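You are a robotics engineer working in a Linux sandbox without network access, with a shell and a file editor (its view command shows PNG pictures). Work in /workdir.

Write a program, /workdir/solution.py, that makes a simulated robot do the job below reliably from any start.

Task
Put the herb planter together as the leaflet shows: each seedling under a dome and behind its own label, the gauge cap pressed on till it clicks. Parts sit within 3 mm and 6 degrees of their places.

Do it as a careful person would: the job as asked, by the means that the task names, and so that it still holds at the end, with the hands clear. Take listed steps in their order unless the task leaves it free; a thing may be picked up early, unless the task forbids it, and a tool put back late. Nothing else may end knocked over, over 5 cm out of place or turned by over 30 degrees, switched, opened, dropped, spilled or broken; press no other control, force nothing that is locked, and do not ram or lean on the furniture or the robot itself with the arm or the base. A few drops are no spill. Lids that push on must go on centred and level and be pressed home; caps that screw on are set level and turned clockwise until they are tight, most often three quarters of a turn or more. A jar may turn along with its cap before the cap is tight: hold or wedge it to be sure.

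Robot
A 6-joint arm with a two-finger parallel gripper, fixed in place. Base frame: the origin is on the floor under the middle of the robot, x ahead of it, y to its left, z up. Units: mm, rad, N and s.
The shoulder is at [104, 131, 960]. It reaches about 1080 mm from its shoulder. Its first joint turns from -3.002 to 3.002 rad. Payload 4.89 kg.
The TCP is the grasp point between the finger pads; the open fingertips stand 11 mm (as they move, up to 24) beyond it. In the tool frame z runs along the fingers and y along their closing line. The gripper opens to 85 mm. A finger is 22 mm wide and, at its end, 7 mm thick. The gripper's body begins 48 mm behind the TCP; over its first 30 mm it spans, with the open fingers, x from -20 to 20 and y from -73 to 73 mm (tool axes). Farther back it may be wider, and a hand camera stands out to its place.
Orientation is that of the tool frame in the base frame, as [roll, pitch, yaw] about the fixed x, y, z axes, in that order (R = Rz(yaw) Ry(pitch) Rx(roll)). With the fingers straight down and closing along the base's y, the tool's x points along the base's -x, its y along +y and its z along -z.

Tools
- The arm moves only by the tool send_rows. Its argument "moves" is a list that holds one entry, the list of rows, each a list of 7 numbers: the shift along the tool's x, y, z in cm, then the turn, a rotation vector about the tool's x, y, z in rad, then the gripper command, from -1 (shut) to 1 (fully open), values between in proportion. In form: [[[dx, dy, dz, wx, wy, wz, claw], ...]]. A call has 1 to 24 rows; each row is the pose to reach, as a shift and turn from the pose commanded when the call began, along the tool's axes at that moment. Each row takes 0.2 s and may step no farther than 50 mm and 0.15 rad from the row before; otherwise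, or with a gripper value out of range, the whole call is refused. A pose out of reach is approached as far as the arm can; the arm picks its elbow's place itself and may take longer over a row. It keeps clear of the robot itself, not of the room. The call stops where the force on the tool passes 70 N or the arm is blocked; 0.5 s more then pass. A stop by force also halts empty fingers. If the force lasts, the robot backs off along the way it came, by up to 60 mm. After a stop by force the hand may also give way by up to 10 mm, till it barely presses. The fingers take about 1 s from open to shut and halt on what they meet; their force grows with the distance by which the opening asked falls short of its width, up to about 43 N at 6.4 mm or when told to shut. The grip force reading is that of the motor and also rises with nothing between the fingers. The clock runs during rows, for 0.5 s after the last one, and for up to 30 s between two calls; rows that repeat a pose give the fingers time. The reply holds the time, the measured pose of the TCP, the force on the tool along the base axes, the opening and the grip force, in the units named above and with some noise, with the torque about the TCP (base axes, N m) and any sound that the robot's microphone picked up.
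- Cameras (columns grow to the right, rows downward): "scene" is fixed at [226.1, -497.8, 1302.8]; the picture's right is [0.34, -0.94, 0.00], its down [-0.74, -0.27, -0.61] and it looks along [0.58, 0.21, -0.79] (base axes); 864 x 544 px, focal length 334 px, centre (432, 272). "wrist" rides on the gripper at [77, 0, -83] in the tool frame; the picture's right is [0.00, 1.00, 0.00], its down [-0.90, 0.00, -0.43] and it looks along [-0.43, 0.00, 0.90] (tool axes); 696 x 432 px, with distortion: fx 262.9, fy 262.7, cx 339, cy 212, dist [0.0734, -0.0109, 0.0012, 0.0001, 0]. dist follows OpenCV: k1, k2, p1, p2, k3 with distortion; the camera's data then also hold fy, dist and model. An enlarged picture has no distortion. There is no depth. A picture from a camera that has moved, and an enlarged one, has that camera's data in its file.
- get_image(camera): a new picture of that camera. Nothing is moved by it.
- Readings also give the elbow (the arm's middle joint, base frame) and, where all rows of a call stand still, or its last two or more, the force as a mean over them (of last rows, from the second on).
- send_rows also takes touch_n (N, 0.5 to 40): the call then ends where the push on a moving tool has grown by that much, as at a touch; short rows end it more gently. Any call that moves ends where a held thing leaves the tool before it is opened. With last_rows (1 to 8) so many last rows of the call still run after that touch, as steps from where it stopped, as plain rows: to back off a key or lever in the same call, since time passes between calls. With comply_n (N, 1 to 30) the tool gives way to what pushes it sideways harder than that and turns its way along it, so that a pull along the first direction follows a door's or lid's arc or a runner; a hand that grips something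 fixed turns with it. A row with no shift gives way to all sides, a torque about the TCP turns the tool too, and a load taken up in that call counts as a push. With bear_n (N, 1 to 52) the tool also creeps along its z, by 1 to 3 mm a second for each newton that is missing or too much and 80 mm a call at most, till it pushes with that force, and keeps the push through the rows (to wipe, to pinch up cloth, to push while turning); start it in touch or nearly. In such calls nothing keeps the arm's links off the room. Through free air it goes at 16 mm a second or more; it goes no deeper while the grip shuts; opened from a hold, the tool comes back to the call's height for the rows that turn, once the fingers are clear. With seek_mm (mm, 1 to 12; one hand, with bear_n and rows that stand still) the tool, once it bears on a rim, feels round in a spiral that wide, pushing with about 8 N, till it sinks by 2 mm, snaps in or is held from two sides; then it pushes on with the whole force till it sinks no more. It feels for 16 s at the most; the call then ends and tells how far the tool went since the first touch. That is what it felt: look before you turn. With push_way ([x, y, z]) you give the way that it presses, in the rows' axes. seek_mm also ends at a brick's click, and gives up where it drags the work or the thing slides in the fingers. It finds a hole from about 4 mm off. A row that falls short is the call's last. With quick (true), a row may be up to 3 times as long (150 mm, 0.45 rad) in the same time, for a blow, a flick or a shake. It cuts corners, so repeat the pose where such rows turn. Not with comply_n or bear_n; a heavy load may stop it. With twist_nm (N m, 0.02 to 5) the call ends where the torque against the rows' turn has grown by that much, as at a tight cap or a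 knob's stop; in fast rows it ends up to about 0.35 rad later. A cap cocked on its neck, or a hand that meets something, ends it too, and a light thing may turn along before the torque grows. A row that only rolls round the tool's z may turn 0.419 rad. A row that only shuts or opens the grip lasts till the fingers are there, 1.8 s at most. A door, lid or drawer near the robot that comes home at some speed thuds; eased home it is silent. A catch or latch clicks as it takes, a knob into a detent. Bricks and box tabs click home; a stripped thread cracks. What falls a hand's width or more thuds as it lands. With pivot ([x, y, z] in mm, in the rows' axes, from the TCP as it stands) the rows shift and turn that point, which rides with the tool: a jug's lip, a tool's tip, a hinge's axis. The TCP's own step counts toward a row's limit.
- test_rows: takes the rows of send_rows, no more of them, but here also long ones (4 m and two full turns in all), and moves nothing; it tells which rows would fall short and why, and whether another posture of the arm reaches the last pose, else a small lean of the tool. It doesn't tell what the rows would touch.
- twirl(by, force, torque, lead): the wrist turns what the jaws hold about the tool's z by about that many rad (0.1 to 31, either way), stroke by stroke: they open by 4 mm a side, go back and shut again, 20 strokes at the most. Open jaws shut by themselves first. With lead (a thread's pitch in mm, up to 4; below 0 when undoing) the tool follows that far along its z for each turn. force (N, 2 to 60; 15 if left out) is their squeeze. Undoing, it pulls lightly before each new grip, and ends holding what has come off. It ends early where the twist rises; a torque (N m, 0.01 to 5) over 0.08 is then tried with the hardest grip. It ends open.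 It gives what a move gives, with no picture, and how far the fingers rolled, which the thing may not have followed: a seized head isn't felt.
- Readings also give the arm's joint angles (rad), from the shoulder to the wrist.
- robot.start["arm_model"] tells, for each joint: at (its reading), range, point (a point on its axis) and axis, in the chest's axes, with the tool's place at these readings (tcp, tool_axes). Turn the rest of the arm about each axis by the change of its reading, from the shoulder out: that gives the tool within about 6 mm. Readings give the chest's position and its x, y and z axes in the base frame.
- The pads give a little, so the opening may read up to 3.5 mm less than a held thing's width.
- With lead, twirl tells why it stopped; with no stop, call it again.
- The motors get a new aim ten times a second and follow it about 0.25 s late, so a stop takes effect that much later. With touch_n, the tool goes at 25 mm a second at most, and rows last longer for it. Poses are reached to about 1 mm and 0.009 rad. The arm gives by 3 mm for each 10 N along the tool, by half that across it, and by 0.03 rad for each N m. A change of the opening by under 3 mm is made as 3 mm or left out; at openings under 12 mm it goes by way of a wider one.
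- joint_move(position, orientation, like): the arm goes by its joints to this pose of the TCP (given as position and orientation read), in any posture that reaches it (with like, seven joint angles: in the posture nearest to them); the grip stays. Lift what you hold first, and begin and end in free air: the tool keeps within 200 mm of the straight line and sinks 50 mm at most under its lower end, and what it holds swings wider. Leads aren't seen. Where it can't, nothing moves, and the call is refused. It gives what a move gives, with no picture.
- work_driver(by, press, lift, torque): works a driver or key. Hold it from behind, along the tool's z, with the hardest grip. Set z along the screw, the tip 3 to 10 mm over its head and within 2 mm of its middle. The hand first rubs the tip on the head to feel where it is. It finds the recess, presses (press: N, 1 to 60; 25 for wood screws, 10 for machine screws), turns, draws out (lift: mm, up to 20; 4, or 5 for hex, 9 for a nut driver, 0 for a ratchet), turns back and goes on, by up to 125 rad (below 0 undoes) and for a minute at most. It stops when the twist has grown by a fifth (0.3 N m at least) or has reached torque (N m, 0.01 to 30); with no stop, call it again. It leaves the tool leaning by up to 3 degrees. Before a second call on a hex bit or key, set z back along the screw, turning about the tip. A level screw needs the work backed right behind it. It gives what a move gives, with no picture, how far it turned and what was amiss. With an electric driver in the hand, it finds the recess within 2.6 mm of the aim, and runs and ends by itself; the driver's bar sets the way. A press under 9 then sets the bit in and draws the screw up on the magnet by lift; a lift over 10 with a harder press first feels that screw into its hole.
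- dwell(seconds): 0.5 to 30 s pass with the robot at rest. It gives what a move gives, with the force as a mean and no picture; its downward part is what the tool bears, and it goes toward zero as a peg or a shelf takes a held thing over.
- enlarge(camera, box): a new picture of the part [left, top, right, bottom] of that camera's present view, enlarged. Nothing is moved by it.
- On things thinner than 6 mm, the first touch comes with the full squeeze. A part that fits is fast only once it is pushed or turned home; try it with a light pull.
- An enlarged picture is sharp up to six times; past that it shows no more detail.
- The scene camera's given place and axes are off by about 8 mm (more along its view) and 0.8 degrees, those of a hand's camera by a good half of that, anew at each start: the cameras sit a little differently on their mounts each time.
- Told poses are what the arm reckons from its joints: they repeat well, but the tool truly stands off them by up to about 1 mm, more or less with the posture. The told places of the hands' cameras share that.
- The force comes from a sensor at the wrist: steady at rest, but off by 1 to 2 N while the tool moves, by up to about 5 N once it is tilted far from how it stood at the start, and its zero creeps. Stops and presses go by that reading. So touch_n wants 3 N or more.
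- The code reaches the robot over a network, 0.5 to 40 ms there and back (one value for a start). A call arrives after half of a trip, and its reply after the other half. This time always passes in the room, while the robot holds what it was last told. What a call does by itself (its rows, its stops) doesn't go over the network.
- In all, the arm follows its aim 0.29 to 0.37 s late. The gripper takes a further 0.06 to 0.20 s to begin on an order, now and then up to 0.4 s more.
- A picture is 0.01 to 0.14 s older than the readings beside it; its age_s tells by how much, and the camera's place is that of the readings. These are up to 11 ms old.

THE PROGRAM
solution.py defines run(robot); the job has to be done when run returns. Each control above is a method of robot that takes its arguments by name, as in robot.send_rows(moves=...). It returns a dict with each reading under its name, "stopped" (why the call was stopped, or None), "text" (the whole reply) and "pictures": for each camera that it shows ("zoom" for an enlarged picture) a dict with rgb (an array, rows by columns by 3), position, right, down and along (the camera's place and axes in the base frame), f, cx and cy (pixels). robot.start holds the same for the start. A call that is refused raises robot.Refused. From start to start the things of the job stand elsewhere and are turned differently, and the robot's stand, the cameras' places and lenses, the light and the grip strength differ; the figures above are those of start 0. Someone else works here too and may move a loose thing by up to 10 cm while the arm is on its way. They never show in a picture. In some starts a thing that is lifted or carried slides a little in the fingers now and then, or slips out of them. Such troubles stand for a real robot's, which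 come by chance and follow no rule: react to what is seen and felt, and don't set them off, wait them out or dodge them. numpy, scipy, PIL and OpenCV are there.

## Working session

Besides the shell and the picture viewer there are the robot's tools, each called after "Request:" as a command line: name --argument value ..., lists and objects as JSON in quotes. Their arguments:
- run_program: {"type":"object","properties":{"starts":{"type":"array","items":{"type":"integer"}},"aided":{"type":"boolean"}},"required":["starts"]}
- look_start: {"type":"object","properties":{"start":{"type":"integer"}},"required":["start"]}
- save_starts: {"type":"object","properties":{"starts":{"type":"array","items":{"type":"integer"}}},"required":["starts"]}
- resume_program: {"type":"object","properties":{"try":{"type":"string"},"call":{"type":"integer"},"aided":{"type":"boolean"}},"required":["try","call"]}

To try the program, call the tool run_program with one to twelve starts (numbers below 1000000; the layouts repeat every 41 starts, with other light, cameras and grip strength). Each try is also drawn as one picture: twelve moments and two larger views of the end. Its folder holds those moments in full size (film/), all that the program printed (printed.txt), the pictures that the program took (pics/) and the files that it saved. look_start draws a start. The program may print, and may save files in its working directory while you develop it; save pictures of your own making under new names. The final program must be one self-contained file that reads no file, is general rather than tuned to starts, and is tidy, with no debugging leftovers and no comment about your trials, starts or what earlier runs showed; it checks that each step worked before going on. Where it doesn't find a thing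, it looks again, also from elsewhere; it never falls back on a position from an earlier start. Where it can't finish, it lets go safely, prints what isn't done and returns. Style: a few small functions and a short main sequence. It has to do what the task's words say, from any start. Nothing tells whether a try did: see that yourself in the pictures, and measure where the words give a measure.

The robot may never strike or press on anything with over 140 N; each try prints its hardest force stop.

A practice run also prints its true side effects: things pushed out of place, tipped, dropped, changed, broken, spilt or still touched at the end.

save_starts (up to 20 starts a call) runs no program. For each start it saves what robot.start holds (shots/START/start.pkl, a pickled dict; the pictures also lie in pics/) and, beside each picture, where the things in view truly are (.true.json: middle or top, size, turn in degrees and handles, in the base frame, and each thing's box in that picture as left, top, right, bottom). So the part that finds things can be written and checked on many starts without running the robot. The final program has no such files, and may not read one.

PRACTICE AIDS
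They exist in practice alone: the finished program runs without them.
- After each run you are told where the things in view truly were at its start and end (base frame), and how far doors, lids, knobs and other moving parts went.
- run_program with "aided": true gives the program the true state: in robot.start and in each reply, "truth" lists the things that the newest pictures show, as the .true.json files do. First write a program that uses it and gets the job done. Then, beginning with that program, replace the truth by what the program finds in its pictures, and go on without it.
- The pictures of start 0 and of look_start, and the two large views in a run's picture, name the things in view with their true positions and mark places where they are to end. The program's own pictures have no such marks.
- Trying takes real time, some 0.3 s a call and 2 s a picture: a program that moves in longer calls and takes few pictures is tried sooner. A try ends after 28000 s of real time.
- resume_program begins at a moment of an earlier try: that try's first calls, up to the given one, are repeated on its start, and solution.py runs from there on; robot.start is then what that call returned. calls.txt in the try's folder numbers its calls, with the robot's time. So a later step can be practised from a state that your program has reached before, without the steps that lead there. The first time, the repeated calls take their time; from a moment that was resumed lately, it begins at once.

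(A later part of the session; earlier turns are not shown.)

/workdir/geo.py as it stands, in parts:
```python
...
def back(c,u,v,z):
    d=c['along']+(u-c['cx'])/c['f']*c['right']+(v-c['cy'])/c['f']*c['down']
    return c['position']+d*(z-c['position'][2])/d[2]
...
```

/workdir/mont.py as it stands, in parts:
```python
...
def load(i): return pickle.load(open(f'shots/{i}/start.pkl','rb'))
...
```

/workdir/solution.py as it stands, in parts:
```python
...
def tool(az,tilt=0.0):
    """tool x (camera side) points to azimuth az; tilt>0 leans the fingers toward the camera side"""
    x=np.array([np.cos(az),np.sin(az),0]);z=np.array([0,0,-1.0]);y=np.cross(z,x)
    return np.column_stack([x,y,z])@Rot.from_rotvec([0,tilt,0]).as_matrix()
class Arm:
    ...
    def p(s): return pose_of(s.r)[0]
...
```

```bash
cd /workdir; grep -v 'grip 70' runs/010_start0/printed.txt | head -52 | cut -c1-150
```

```text
--- squeeze 54
grip 0.0 p [605.3 -47.4  70.1] err [ 0.3  -0.4   1.14] F [-0.5, 0.3, 4.1] w 50.7 36.4  []
    planter pot [([604.0, -47.0, 828.0], -144.0, 0, [799.0, 857.0])]
lift p [604.7 -46.9 249.7] err [-0.3   0.1   0.74] F [0.0, 0.3, 0.5] w 50.7 35.9  []
    planter pot [([604.0, -47.0, 949.0], -144.0, 0, [920.0, 978.0])]
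--- squeeze 54
grip 0.0 p [605.1 -46.9  70. ] err [0.1  0.1  1.04] F [-0.2, 0.3, 3.8] w 50.7 37.8  []
    planter pot [([604.0, -46.0, 827.0], -144.0, 1, [798.0, 857.0])]
lift p [604.3 -46.7 249.2] err [-0.7   0.3   0.24] F [0.2, 0.3, 0.4] w 50.4 39.8  []
    planter pot [([604.0, -46.0, 948.0], -144.0, 0, [919.0, 977.0])]
--- squeeze 54
grip 0.0 p [604.4 -46.   69.6] err [0.4  0.   0.64] F [-0.3, -0.2, 4.0] w 50.4 37.6  []
    planter pot [([604.0, -46.0, 828.0], -145.0, 0, [799.0, 857.0])]
lift p [603.6 -45.8 249.6] err [-0.4   0.2   0.64] F [0.2, -0.1, 0.2] w 50.4 38.3  []
    planter pot [([604.0, -46.0, 949.0], -145.0, 0, [920.0, 978.0])]
--- squeeze 6
grip 48.0 p [604.  -45.7  69.1] err [0.   0.3  0.14] F [0.0, 0.4, 1.7] w 51.6 20.1  []
    planter pot [([604.0, -46.0, 829.0], -145.0, 0, [800.0, 858.0])]
lift p [603.7 -45.8 249.1] err [-0.3   0.2   0.14] F [0.4, 0.2, 0.0] w 51.6 19.0  []
    planter pot [([604.0, -46.0, 949.0], -145.0, 0, [920.0, 978.0])]
STOP None [ 0.5  -0.3   5.64]
STOP None [-0.3  0.3 -5.6]
--- squeeze 6
grip 48.0 p [604.  -46.3  69.4] err [ 0.   -0.3   0.44] F [0.0, 0.1, 1.6] w 51.6 19.1  []
    planter pot [([603.0, -46.0, 829.0], -146.0, 1, [799.0, 858.0])]
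lift p [604.3 -46.  249. ] err [0.3  0.   0.04] F [0.2, 0.0, 0.1] w 51.6 18.9  []
    planter pot [([604.0, -46.0, 949.0], -146.0, 1, [919.0, 978.0])]
--- squeeze 4
grip 50.0 p [604.2 -46.3  69.4] err [ 0.2  -0.3   0.44] F [-0.3, 0.3, 1.0] w 51.9 8.6  []
    planter pot [([604.0, -46.0, 828.0], -146.0, 0, [799.0, 857.0])]
lift p [604.  -46.  249.1] err [0.   0.   0.14] F [0.2, -0.2, 0.1] w 51.9 8.3  []
    planter pot [([604.0, -46.0, 949.0], -146.0, 0, [920.0, 978.0])]
--- squeeze 4
grip 50.0 p [604.6 -46.3  69.2] err [ 0.6  -0.3   0.24] F [0.7, 0.0, 1.7] w 51.9 8.5  []
    planter pot [([603.0, -46.0, 829.0], -146.0, 0, [800.0, 858.0])]
lift p [603.9 -45.9 249.1] err [-0.1   0.1   0.14] F [0.0, -0.1, 0.6] w 51.9 8.9  []
    planter pot [([603.0, -45.0, 944.0], -146.0, 0, [915.0, 973.0])]
STOP None [ 0.1  -0.5   3.14]
STOP None [ 0.1  0.7 -3.6]
--- squeeze 3
grip 51.0 p [602.9 -45.8  69.2] err [-0.1   0.2   0.24] F [-0.1, -0.2, 1.5] w 52.5 5.7  []
    planter pot [([602.0, -46.0, 828.0], -146.0, 0, [799.0, 857.0])]
lift p [602.6 -46.1 249.1] err [-0.4  -0.1   0.14] F [-0.1, -0.4, 0.4] w 52.5 6.4  []
    planter pot [([603.0, -46.0, 949.0], -146.0, 0, [920.0, 978.0])]
--- squeeze 3
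grip 51.0 p [602.8 -46.   69.1] err [-0.2   0.    0.14] F [0.0, 0.1, 1.2] w 52.5 4.7  []
    planter pot [([602.0, -46.0, 829.0], -146.0, 0, [800.0, 858.0])]
lift p [602.7 -45.8 249.1] err [-0.3   0.2   0.14] F [0.3, 0.3, 0.0] w 52.5 5.6  []
    planter pot [([603.0, -46.0, 949.0], -146.0, 0, [920.0, 978.0])]
--- cap in the board
grip 37.0 p [500.8  50.5 210.6] err [0.8 0.5 0.6] F [0.2, 0.2, 0.5] w 37.2 0.0  []
grip 0.0 p [ 343.9 -345.5   60.6] err [-0.8  1.3  0.6] F [0.0, 0.0, 1.1] w 20.7 43.1  []
```

```bash
cd /workdir; df -h . | tail -1; mkdir -p src; cat > src/a_geometry.py <<'E'
"""Assembles the herb planter in the leaflet's order, guided by the hand camera and by touch.

Lengths are in mm and poses are 4x4 matrices. A part's frame has its origin in the middle of its
foot and z up. The planter's frame has x toward the gauge and y toward the back.
"""
from dataclasses import dataclass, field
from itertools import product

import cv2
import numpy as np
from numpy.linalg import inv, norm
from scipy.spatial.transform import Rotation

X, Y, Z = np.eye(3)
DEG = np.pi / 180


class Trouble(Exception):
    """A step could not be done."""


# ---------------------------------------------------------------- geometry

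def frame(place=(0, 0, 0), turn=(0, 0, 0)):
    pose = np.eye(4)
    pose[:3, :3] = Rotation.from_rotvec(turn).as_matrix()
    pose[:3, 3] = place
    return pose


def spin(angle):
    return frame(turn=angle * Z)


def shifted(pose, by):
    return frame(by) @ pose


def apply(pose, points):
    return points @ pose[:3, :3].T + pose[:3, 3]


def unit(v):
    return v / np.maximum(norm(v, axis=-1, keepdims=True), 1e-9)


def turn_of(pose):
    return Rotation.from_matrix(pose[:3, :3]).as_rotvec()


def heading(v):
    return np.arctan2(v[1], v[0])


def wrap(angle):
    return (angle + np.pi) % (2 * np.pi) - np.pi


def leaning(tilt):
    """The tool pointing down, its camera toward +x and its fingers leaning that way by tilt."""
    return frame(turn=np.pi * X) @ frame(turn=tilt * Y)

E
cat > src/c_arm.py <<'E'

# ---------------------------------------------------------------- the arm

BASE = np.array([60.0, 0.0, 960.0])
UPPER_ARM, FOREARM, WRIST_ASIDE, WRIST_LINK, HAND_LENGTH = 425.0, 392.0, 133.5, 100.0, 242.0


@dataclass
class Posture:
    swing: float
    roll: float
    reachable: bool
    balls: np.ndarray


def posture(tool):
    """The first and last joint angles at a tool pose, and balls that cover wrist and forearm."""
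    along = tool[:3, 2]
    wrist = tool[:3, 3] - HAND_LENGTH * along - BASE
    swing = heading(wrist) - np.arcsin(min(1, WRIST_ASIDE / norm(wrist[:2])))
    out = np.array([np.cos(swing), np.sin(swing), 0])
    aside = np.cross(Z, out)
    link = unit(np.cross(along, aside))
    roll = np.arctan2(np.cross(-link, tool[:3, 0]) @ along, -link @ tool[:3, 0])
    knuckle = wrist - WRIST_LINK * link - WRIST_ASIDE * aside
    span = norm(knuckle)
    bend = np.arccos(np.clip((UPPER_ARM**2 + span**2 - FOREARM**2) / (2 * UPPER_ARM * span), -1, 1))
    rise = np.arctan2(knuckle[2], knuckle @ out) + bend
    elbow = UPPER_ARM * (np.cos(rise) * out + np.sin(rise) * Z)
    centres = np.vstack([np.linspace(elbow, knuckle, 6), np.linspace(knuckle, wrist - WRIST_LINK * link, 3),
                         wrist, wrist + 50 * along]) + BASE
    reachable = 240 < span < UPPER_ARM + FOREARM - 2.5 and abs(roll) < 2.93 and abs(along @ aside) < 0.9
    return Posture(swing, roll, reachable, np.column_stack([centres, np.full(len(centres), 55)]))


def glide(start, end, step, turn_step=0.14):
    """Poses on the straight way from start to end, turning the way round that the last joint allows."""
    a, b = posture(start), posture(end)
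    quat = Rotation.from_matrix((end @ inv(start))[:3, :3]).as_quat()
    wanted = (b.swing - a.swing) - (b.roll - a.roll)
    twist = wanted + wrap(2 * np.arctan2(quat[2], quat[3]) - wanted)
    lean = turn_of(inv(spin(twist) @ start) @ end)
    way = end[:3, 3] - start[:3, 3]
    count = int(max(1, np.ceil(norm(way) / step), np.ceil(np.hypot(twist, norm(lean)) * 1.05 / turn_step)))
    poses = []
    for t in np.arange(1, count + 1) / count:
        pose = spin(twist * t) @ start @ frame(turn=lean * t)
        pose[:3, 3] = start[:3, 3] + way * t
        poses.append(pose)
    return poses


class Arm:
    """Sends absolute poses as rows and keeps track of the pose last commanded."""

    def __init__(self, robot):
        self.robot = robot
        self.reading = robot.start
        self.aim = self.pose
        self.opening = self.width
        self.free_moves = 1

    @property
    def pose(self):
        return frame(self.reading["position"], Rotation.from_euler("xyz", self.reading["orientation"]).as_rotvec())

    @property
    def width(self):
        return self.reading["gripper_width"]

    def send(self, poses, **options):
        """Runs through the poses; False if the robot stopped on the way."""
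        claw = float(np.clip(self.opening / 42.5 - 1, -1, 1))
        for first in range(0, len(poses), 20):
            steps = [inv(self.aim) @ pose for pose in poses[first:first + 20]]
            rows = [[*map(float, step[:3, 3] / 10), *map(float, turn_of(step)), claw] for step in steps]
            self.reading = self.robot.send_rows(moves=[rows], **options)
            self.aim = self.aim @ steps[-1]
            if self.reading["stopped"]:
                self.aim, self.free_moves = self.pose, 1
                return False
        return True

    def move(self, target, step=40, turn_step=0.14, **options):
        if not self.send(glide(self.aim, target, step, turn_step), **options):
            return False
        self.free_moves += 1
        miss = inv(self.aim) @ self.pose
        self.aim = self.aim @ frame(miss[:3, 3] / self.free_moves, turn_of(miss) / self.free_moves)
        return True

    def grip(self, opening):
        self.opening = opening
        self.send([self.aim])

E
cat > tmp/t.py <<'E'
import pickle
exec(open('src/a_geometry.py').read()+open('src/c_arm.py').read())
G=pickle.load(open('runs/006_start0/geo.pkl','rb'))['log'];E=[]
for g in G:
    r=g['r'];T=frame(r['position'],Rotation.from_euler('xyz',r['orientation']).as_rotvec());p=posture(T)
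    E.append([p.swing-r['joint angles'][0],p.roll-r['joint angles'][6],*(p.balls[0,:3]-r['elbow'])])
np.set_printoptions(precision=3,suppress=True);print(np.mean(E,0),np.abs(E).max(0))
E
python3 tmp/t.py
cat > src/collect.py <<'E'
import pickle
CAM=np.array([77,0,-83.])
def viewpoint(P,dist,turn=0,slant=0):
    P=np.array(P,float);az=heading(BASE-P)
    for extra in np.arange(0,70,5)*DEG:
        R=spin(az+np.pi/2)@frame(turn=-extra*X)@spin(-np.pi/2+turn)@leaning(12*DEG-slant)
        T=shifted(R,P-apply(R,CAM+dist*np.array([-np.sin(12*DEG),0,np.cos(12*DEG)])))
        if posture(T).reachable: return T
def proj(c,P):
    d=np.asarray(P,float)-c['position']
    x=d@c['right']/(d@c['along']);y=d@c['down']/(d@c['along'])
    if 'dist' in c:
        k1,k2,p1,p2,k3=c['dist'];r2=x*x+y*y;g=1+k1*r2+k2*r2*r2+k3*r2**3
        x,y=x*g,y*g
    return np.stack([c['cx']+c['f']*x,c['cy']+c.get('fy',c['f'])*y],-1)
def zoom_at(robot,cam,c,P,mm):
    u,v=proj(c,P);dist=(np.array(P)-c['position'])@c['along'];h=mm/2*c['f']/dist
    H,W=(432,696) if cam=='wrist' else (544,864);w=h*W/H
    u=np.clip(u,20,W-20);v=np.clip(v,20,H-20)
    return robot.enlarge(camera=cam,box=[float(b) for b in [max(0,u-w),max(0,v-h),min(W,u+w),min(H,v+h)]])
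def run(robot):
    a=Arm(robot);sc=robot.start['pictures']['scene'];T0=a.pose;log=[];T={}
    truth=list(robot.start['truth'])
    def note(r):
        for t in r['truth']:
            if not any(t['name']==s['name'] and t['centre']==s['centre'] for s in truth): truth.append(t)
    def get(n): return [t for t in truth if t['name']==n]
    def wc():
        c=dict(robot.start['pictures']['wrist']);D=a.pose@inv(T0);c['position']=apply(D,c['position'])
        for k in ('right','down','along'): c[k]=D[:3,:3]@c[k]
        return c
    def shot(name,P,mm,V):
        if V is None: print('no view',name);return
        z=max(1040,V[2,3],a.aim[2,3]) if norm((V-a.aim)[:2,3])>120 and min(V[2,3],a.aim[2,3])<1000 else None
        if z:
            a.move(shifted(a.aim,(z-a.aim[2,3])*Z));a.move(shifted(V,(z-V[2,3])*Z))
        ok=a.move(V)
        if not ok or norm((a.pose-V)[:3,3])>3: print('miss',name,a.reading['stopped'],(a.pose-V)[:3,3]);a.aim=a.pose
        r=zoom_at(robot,'wrist',wc(),P,mm);note(r);z=dict(r['pictures']['zoom']);z['rgb']=cv2.imencode('.png',z['rgb'])[1]
        log.append(dict(name=name,pic=z,tool=a.pose,P=P))
    a.move(shifted(a.aim,(1100-a.aim[2,3])*Z))
    for az in (-30,):
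        P=BASE+650*np.array([np.cos(az*DEG),np.sin(az*DEG),0])-220*Z
        shot('scan',P,620,viewpoint(P,500))
    d=get('planter deck')[0];tr=get('planter trough')
    if not tr:
        for k in (1,-1):
            note(zoom_at(robot,'wrist',wc(),np.array(d['centre'])+k*150*spin(d['yaw']*DEG)[:3,1],100))
    tr=get('planter trough')[0];TT=frame([*tr['centre'][:2],740],tr['yaw']*DEG*Z)
    for x,y in [(330,-110),(330,140),(0,140),(0,-110),(-380,-110),(-380,140)]:
        P=apply(TT,np.array([x,y,40.]));shot('survey',P,300,viewpoint(P,380))
    P=apply(TT,np.array([0,330,130.]));shot('leaflet',P,330,viewpoint(P,420,slant=35*DEG))
    mid=(np.array(d['centre'])+tr['centre'])/2
    for turn,slant,dist in [(0,0,330),(90,10,330),(-90,10,330),(0,30,300),(0,-20,400)]:
        shot('calib',mid,260,viewpoint(mid,dist,turn*DEG,slant*DEG))
    for t in sorted([t for t in truth if t['name'].split()[-1] in ('pot','seedling','label','dome','tube','float','cap')],key=lambda t:heading(t['centre'])):
        P=np.array(t['centre']);shot(t['name'],P,120,viewpoint(P,230,slant=12*DEG))
    pickle.dump(dict(log=log,truth=truth,start=T0),open('set.pkl','wb'))
E
cat src/a_geometry.py src/c_arm.py src/collect.py > solution.py
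```

```text
/dev/vda        252G  1.8G   80G   3% /
[ 0.001  0.001 -4.648 -4.372 -0.059] [0.004 0.004 8.061 7.241 0.694]
```

Request:
run_program --starts '[1,22]' --aided true

```text
start 1: the program crashed; ended at 3 s after 5 calls; force stops 0; side effects: none; picture: runs/011_start1/film.png
truly, at the start (base frame, mm): planter deck middle [501.0, -230.0, 750.0], turned -133.0 degrees; planter pot middle [1098.0, -183.0, 769.0], turned -127.0 degrees; basil seedling middle [838.0, -71.0, 791.0], turned -145.0 degrees; basil label middle [419.0, -628.0, 774.0], turned -121.0 degrees; seedling dome middle [448.0, -430.0, 777.0], turned -123.0 degrees; planter pot middle [677.0, -94.0, 769.0], turned 153.0 degrees; purple basil seedling middle [779.0, -112.0, 791.0], turned -145.0 degrees; purple basil label middle [497.0, -500.0, 774.0], turned -121.0 degrees; seedling dome middle [346.0, -487.0, 777.0], turned -133.0 degrees; planter pot middle [962.0, -140.0, 769.0], turned -19.0 degrees; chive seedling middle [898.0, -30.0, 794.0], turned -145.0 degrees; chive label middle [458.0, -564.0, 774.0], turned -121.0 degrees; seedling dome middle [284.0, -587.0, 777.0], turned 171.0 degrees; gauge tube middle [527.0, -559.0, 794.0], turned -121.0 degrees; gauge float middle [485.0, -627.0, 803.0], turned -121.0 degrees; gauge cap middle [331.0, -360.0, 767.0], turned -107.0 degrees
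truly, at the end (base frame, mm): planter deck middle [501.0, -230.0, 750.0], turned -133.0 degrees; planter pot middle [1098.0, -183.0, 769.0], turned -127.0 degrees; basil seedling middle [838.0, -71.0, 791.0], turned -145.0 degrees; basil label middle [419.0, -628.0, 774.0], turned -121.0 degrees; seedling dome middle [448.0, -430.0, 777.0], turned -123.0 degrees; planter pot middle [677.0, -94.0, 769.0], turned 153.0 degrees; purple basil seedling middle [779.0, -112.0, 791.0], turned -145.0 degrees; purple basil label middle [497.0, -500.0, 774.0], turned -121.0 degrees; seedling dome middle [346.0, -487.0, 777.0], turned -133.0 degrees; planter pot middle [962.0, -140.0, 769.0], turned -19.0 degrees; chive seedling middle [898.0, -30.0, 794.0], turned -145.0 degrees; chive label middle [458.0, -564.0, 774.0], turned -121.0 degrees; seedling dome middle [284.0, -587.0, 777.0], turned 171.0 degrees; gauge tube middle [527.0, -559.0, 794.0], turned -121.0 degrees; gauge float middle [485.0, -627.0, 803.0], turned -121.0 degrees; gauge cap middle [331.0, -360.0, 767.0], turned -107.0 degrees
Traceback (most recent call last):
  File "solution.py", line 206, in run
    tr=get('planter trough')[0];TT=frame([*tr['centre'][:2],740],tr['yaw']*DEG*Z)
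       ~~~~~~~~~~~~~~~~~~~~~^^^
IndexError: list index out of range

start 22: the program crashed; ended at 3 s after 5 calls; force stops 0; side effects: none; picture: runs/011_start22/film.png
truly, at the start (base frame, mm): planter deck middle [536.0, -149.0, 750.0], turned -86.0 degrees; planter pot middle [521.0, 186.0, 769.0], turned 165.0 degrees; basil seedling middle [744.0, 168.0, 791.0], turned -87.0 degrees; basil label middle [726.0, -549.0, 774.0], turned -88.0 degrees; seedling dome middle [633.0, -346.0, 777.0], turned -103.0 degrees; planter pot middle [532.0, 99.0, 769.0], turned 150.0 degrees; purple basil seedling middle [748.0, 96.0, 791.0], turned -87.0 degrees; purple basil label middle [720.0, -399.0, 774.0], turned -88.0 degrees; seedling dome middle [634.0, -421.0, 777.0], turned -92.0 degrees; planter pot middle [860.0, 249.0, 769.0], turned -167.0 degrees; chive seedling middle [741.0, 240.0, 794.0], turned -87.0 degrees; chive label middle [723.0, -474.0, 774.0], turned -88.0 degrees; seedling dome middle [562.0, -510.0, 777.0], turned -120.0 degrees; gauge tube middle [778.0, -432.0, 794.0], turned -88.0 degrees; gauge float middle [781.0, -512.0, 803.0], turned -88.0 degrees; gauge cap middle [505.0, -367.0, 752.0], turned 129.0 degrees
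truly, at the end (base frame, mm): planter deck middle [536.0, -149.0, 750.0], turned -86.0 degrees; planter pot middle [521.0, 186.0, 769.0], turned 165.0 degrees; basil seedling middle [744.0, 168.0, 791.0], turned -87.0 degrees; basil label middle [726.0, -549.0, 774.0], turned -88.0 degrees; seedling dome middle [633.0, -346.0, 777.0], turned -103.0 degrees; planter pot middle [532.0, 99.0, 769.0], turned 150.0 degrees; purple basil seedling middle [748.0, 96.0, 791.0], turned -87.0 degrees; purple basil label middle [720.0, -399.0, 774.0], turned -88.0 degrees; seedling dome middle [634.0, -421.0, 777.0], turned -92.0 degrees; planter pot middle [860.0, 249.0, 769.0], turned -167.0 degrees; chive seedling middle [741.0, 240.0, 794.0], turned -87.0 degrees; chive label middle [723.0, -474.0, 774.0], turned -88.0 degrees; seedling dome middle [562.0, -510.0, 777.0], turned -120.0 degrees; gauge tube middle [778.0, -432.0, 794.0], turned -88.0 degrees; gauge float middle [781.0, -512.0, 803.0], turned -88.0 degrees; gauge cap middle [505.0, -367.0, 752.0], turned 129.0 degrees
Traceback (most recent call last):
  File "solution.py", line 206, in run
    tr=get('planter trough')[0];TT=frame([*tr['centre'][:2],740],tr['yaw']*DEG*Z)
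       ~~~~~~~~~~~~~~~~~~~~~^^^
IndexError: list index out of range
```

```bash
cd /workdir && ls && ls runs src && cat src/a_geometry.py src/c_arm.py src/collect.py
```

```text
dump.py
g1.py
g2.py
g3.py
g4.py
geo.py
lib0.py
lib1.py
lib2.py
mont.py
pics
runs
sheet.py
shots
solution.py
src
start0
tmp
runs:
002_start1
004_start20
005_start9
006_start0
007_start0
008_start0
009_start0
010_start0
011_start1
011_start22

src:
a_geometry.py
c_arm.py
collect.py
"""Assembles the herb planter in the leaflet's order, guided by the hand camera and by touch.

Lengths are in mm and poses are 4x4 matrices. A part's frame has its origin in the middle of its
foot and z up. The planter's frame has x toward the gauge and y toward the back.
"""
from dataclasses import dataclass, field
from itertools import product

import cv2
import numpy as np
from numpy.linalg import inv, norm
from scipy.spatial.transform import Rotation

X, Y, Z = np.eye(3)
DEG = np.pi / 180


class Trouble(Exception):
    """A step could not be done."""


# ---------------------------------------------------------------- geometry

def frame(place=(0, 0, 0), turn=(0, 0, 0)):
    pose = np.eye(4)
    pose[:3, :3] = Rotation.from_rotvec(turn).as_matrix()
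    pose[:3, 3] = place
    return pose


def spin(angle):
    return frame(turn=angle * Z)


def shifted(pose, by):
    return frame(by) @ pose


def apply(pose, points):
    return points @ pose[:3, :3].T + pose[:3, 3]


def unit(v):
    return v / np.maximum(norm(v, axis=-1, keepdims=True), 1e-9)


def turn_of(pose):
    return Rotation.from_matrix(pose[:3, :3]).as_rotvec()


def heading(v):
    return np.arctan2(v[1], v[0])


def wrap(angle):
    return (angle + np.pi) % (2 * np.pi) - np.pi


def leaning(tilt):
    """The tool pointing down, its camera toward +x and its fingers leaning that way by tilt."""
    return frame(turn=np.pi * X) @ frame(turn=tilt * Y)


# ---------------------------------------------------------------- the arm

BASE = np.array([60.0, 0.0, 960.0])
UPPER_ARM, FOREARM, WRIST_ASIDE, WRIST_LINK, HAND_LENGTH = 425.0, 392.0, 133.5, 100.0, 242.0


@dataclass
class Posture:
    swing: float
    roll: float
    reachable: bool
    balls: np.ndarray


def posture(tool):
    """The first and last joint angles at a tool pose, and balls that cover wrist and forearm."""
    along = tool[:3, 2]
    wrist = tool[:3, 3] - HAND_LENGTH * along - BASE
    swing = heading(wrist) - np.arcsin(min(1, WRIST_ASIDE / norm(wrist[:2])))
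    out = np.array([np.cos(swing), np.sin(swing), 0])
    aside = np.cross(Z, out)
    link = unit(np.cross(along, aside))
    roll = np.arctan2(np.cross(-link, tool[:3, 0]) @ along, -link @ tool[:3, 0])
    knuckle = wrist - WRIST_LINK * link - WRIST_ASIDE * aside
    span = norm(knuckle)
    bend = np.arccos(np.clip((UPPER_ARM**2 + span**2 - FOREARM**2) / (2 * UPPER_ARM * span), -1, 1))
    rise = np.arctan2(knuckle[2], knuckle @ out) + bend
    elbow = UPPER_ARM * (np.cos(rise) * out + np.sin(rise) * Z)
    centres = np.vstack([np.linspace(elbow, knuckle, 6), np.linspace(knuckle, wrist - WRIST_LINK * link, 3),
                         wrist, wrist + 50 * along]) + BASE
    reachable = 240 < span < UPPER_ARM + FOREARM - 2.5 and abs(roll) < 2.93 and abs(along @ aside) < 0.9
    return Posture(swing, roll, reachable, np.column_stack([centres, np.full(len(centres), 55)]))


def glide(start, end, step, turn_step=0.14):
    """Poses on the straight way from start to end, turning the way round that the last joint allows."""
    a, b = posture(start), posture(end)
    quat = Rotation.from_matrix((end @ inv(start))[:3, :3]).as_quat()
    wanted = (b.swing - a.swing) - (b.roll - a.roll)
    twist = wanted + wrap(2 * np.arctan2(quat[2], quat[3]) - wanted)
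    lean = turn_of(inv(spin(twist) @ start) @ end)
    way = end[:3, 3] - start[:3, 3]
    count = int(max(1, np.ceil(norm(way) / step), np.ceil(np.hypot(twist, norm(lean)) * 1.05 / turn_step)))
    poses = []
    for t in np.arange(1, count + 1) / count:
        pose = spin(twist * t) @ start @ frame(turn=lean * t)
        pose[:3, 3] = start[:3, 3] + way * t
        poses.append(pose)
    return poses


class Arm:
    """Sends absolute poses as rows and keeps track of the pose last commanded."""

    def __init__(self, robot):
        self.robot = robot
        self.reading = robot.start
        self.aim = self.pose
        self.opening = self.width
        self.free_moves = 1

    @property
    def pose(self):
        return frame(self.reading["position"], Rotation.from_euler("xyz", self.reading["orientation"]).as_rotvec())

    @property
    def width(self):
        return self.reading["gripper_width"]

    def send(self, poses, **options):
        """Runs through the poses; False if the robot stopped on the way."""
        claw = float(np.clip(self.opening / 42.5 - 1, -1, 1))
        for first in range(0, len(poses), 20):
            steps = [inv(self.aim) @ pose for pose in poses[first:first + 20]]
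            rows = [[*map(float, step[:3, 3] / 10), *map(float, turn_of(step)), claw] for step in steps]
            self.reading = self.robot.send_rows(moves=[rows], **options)
            self.aim = self.aim @ steps[-1]
            if self.reading["stopped"]:
                self.aim, self.free_moves = self.pose, 1
                return False
        return True

    def move(self, target, step=40, turn_step=0.14, **options):
        if not self.send(glide(self.aim, target, step, turn_step), **options):
            return False
        self.free_moves += 1
        miss = inv(self.aim) @ self.pose
        self.aim = self.aim @ frame(miss[:3, 3] / self.free_moves, turn_of(miss) / self.free_moves)
        return True

    def grip(self, opening):
        self.opening = opening
        self.send([self.aim])

import pickle
CAM=np.array([77,0,-83.])
def viewpoint(P,dist,turn=0,slant=0):
    P=np.array(P,float);az=heading(BASE-P)
    for extra in np.arange(0,70,5)*DEG:
        R=spin(az+np.pi/2)@frame(turn=-extra*X)@spin(-np.pi/2+turn)@leaning(12*DEG-slant)
        T=shifted(R,P-apply(R,CAM+dist*np.array([-np.sin(12*DEG),0,np.cos(12*DEG)])))
        if posture(T).reachable: return T
def proj(c,P):
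    d=np.asarray(P,float)-c['position']
    x=d@c['right']/(d@c['along']);y=d@c['down']/(d@c['along'])
    if 'dist' in c:
        k1,k2,p1,p2,k3=c['dist'];r2=x*x+y*y;g=1+k1*r2+k2*r2*r2+k3*r2**3
        x,y=x*g,y*g
    return np.stack([c['cx']+c['f']*x,c['cy']+c.get('fy',c['f'])*y],-1)
def zoom_at(robot,cam,c,P,mm):
    u,v=proj(c,P);dist=(np.array(P)-c['position'])@c['along'];h=mm/2*c['f']/dist
    H,W=(432,696) if cam=='wrist' else (544,864);w=h*W/H
    u=np.clip(u,20,W-20);v=np.clip(v,20,H-20)
    return robot.enlarge(camera=cam,box=[float(b) for b in [max(0,u-w),max(0,v-h),min(W,u+w),min(H,v+h)]])
def run(robot):
    a=Arm(robot);sc=robot.start['pictures']['scene'];T0=a.pose;log=[];T={}
    truth=list(robot.start['truth'])
    def note(r):
        for t in r['truth']:
            if not any(t['name']==s['name'] and t['centre']==s['centre'] for s in truth): truth.append(t)
    def get(n): return [t for t in truth if t['name']==n]
    def wc():
        c=dict(robot.start['pictures']['wrist']);D=a.pose@inv(T0);c['position']=apply(D,c['position'])
        for k in ('right','down','along'): c[k]=D[:3,:3]@c[k]
        return c
    def shot(name,P,mm,V):
        if V is None: print('no view',name);return
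        z=max(1040,V[2,3],a.aim[2,3]) if norm((V-a.aim)[:2,3])>120 and min(V[2,3],a.aim[2,3])<1000 else None
        if z:
            a.move(shifted(a.aim,(z-a.aim[2,3])*Z));a.move(shifted(V,(z-V[2,3])*Z))
        ok=a.move(V)
        if not ok or norm((a.pose-V)[:3,3])>3: print('miss',name,a.reading['stopped'],(a.pose-V)[:3,3]);a.aim=a.pose
        r=zoom_at(robot,'wrist',wc(),P,mm);note(r);z=dict(r['pictures']['zoom']);z['rgb']=cv2.imencode('.png',z['rgb'])[1]
        log.append(dict(name=name,pic=z,tool=a.pose,P=P))
    a.move(shifted(a.aim,(1100-a.aim[2,3])*Z))
    for az in (-30,):
        P=BASE+650*np.array([np.cos(az*DEG),np.sin(az*DEG),0])-220*Z
        shot('scan',P,620,viewpoint(P,500))
    d=get('planter deck')[0];tr=get('planter trough')
    if not tr:
        for k in (1,-1):
            note(zoom_at(robot,'wrist',wc(),np.array(d['centre'])+k*150*spin(d['yaw']*DEG)[:3,1],100))
    tr=get('planter trough')[0];TT=frame([*tr['centre'][:2],740],tr['yaw']*DEG*Z)
    for x,y in [(330,-110),(330,140),(0,140),(0,-110),(-380,-110),(-380,140)]:
        P=apply(TT,np.array([x,y,40.]));shot('survey',P,300,viewpoint(P,380))
    P=apply(TT,np.array([0,330,130.]));shot('leaflet',P,330,viewpoint(P,420,slant=35*DEG))
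    mid=(np.array(d['centre'])+tr['centre'])/2
    for turn,slant,dist in [(0,0,330),(90,10,330),(-90,10,330),(0,30,300),(0,-20,400)]:
        shot('calib',mid,260,viewpoint(mid,dist,turn*DEG,slant*DEG))
    for t in sorted([t for t in truth if t['name'].split()[-1] in ('pot','seedling','label','dome','tube','float','cap')],key=lambda t:heading(t['centre'])):
        P=np.array(t['centre']);shot(t['name'],P,120,viewpoint(P,230,slant=12*DEG))
    pickle.dump(dict(log=log,truth=truth,start=T0),open('set.pkl','wb'))
```

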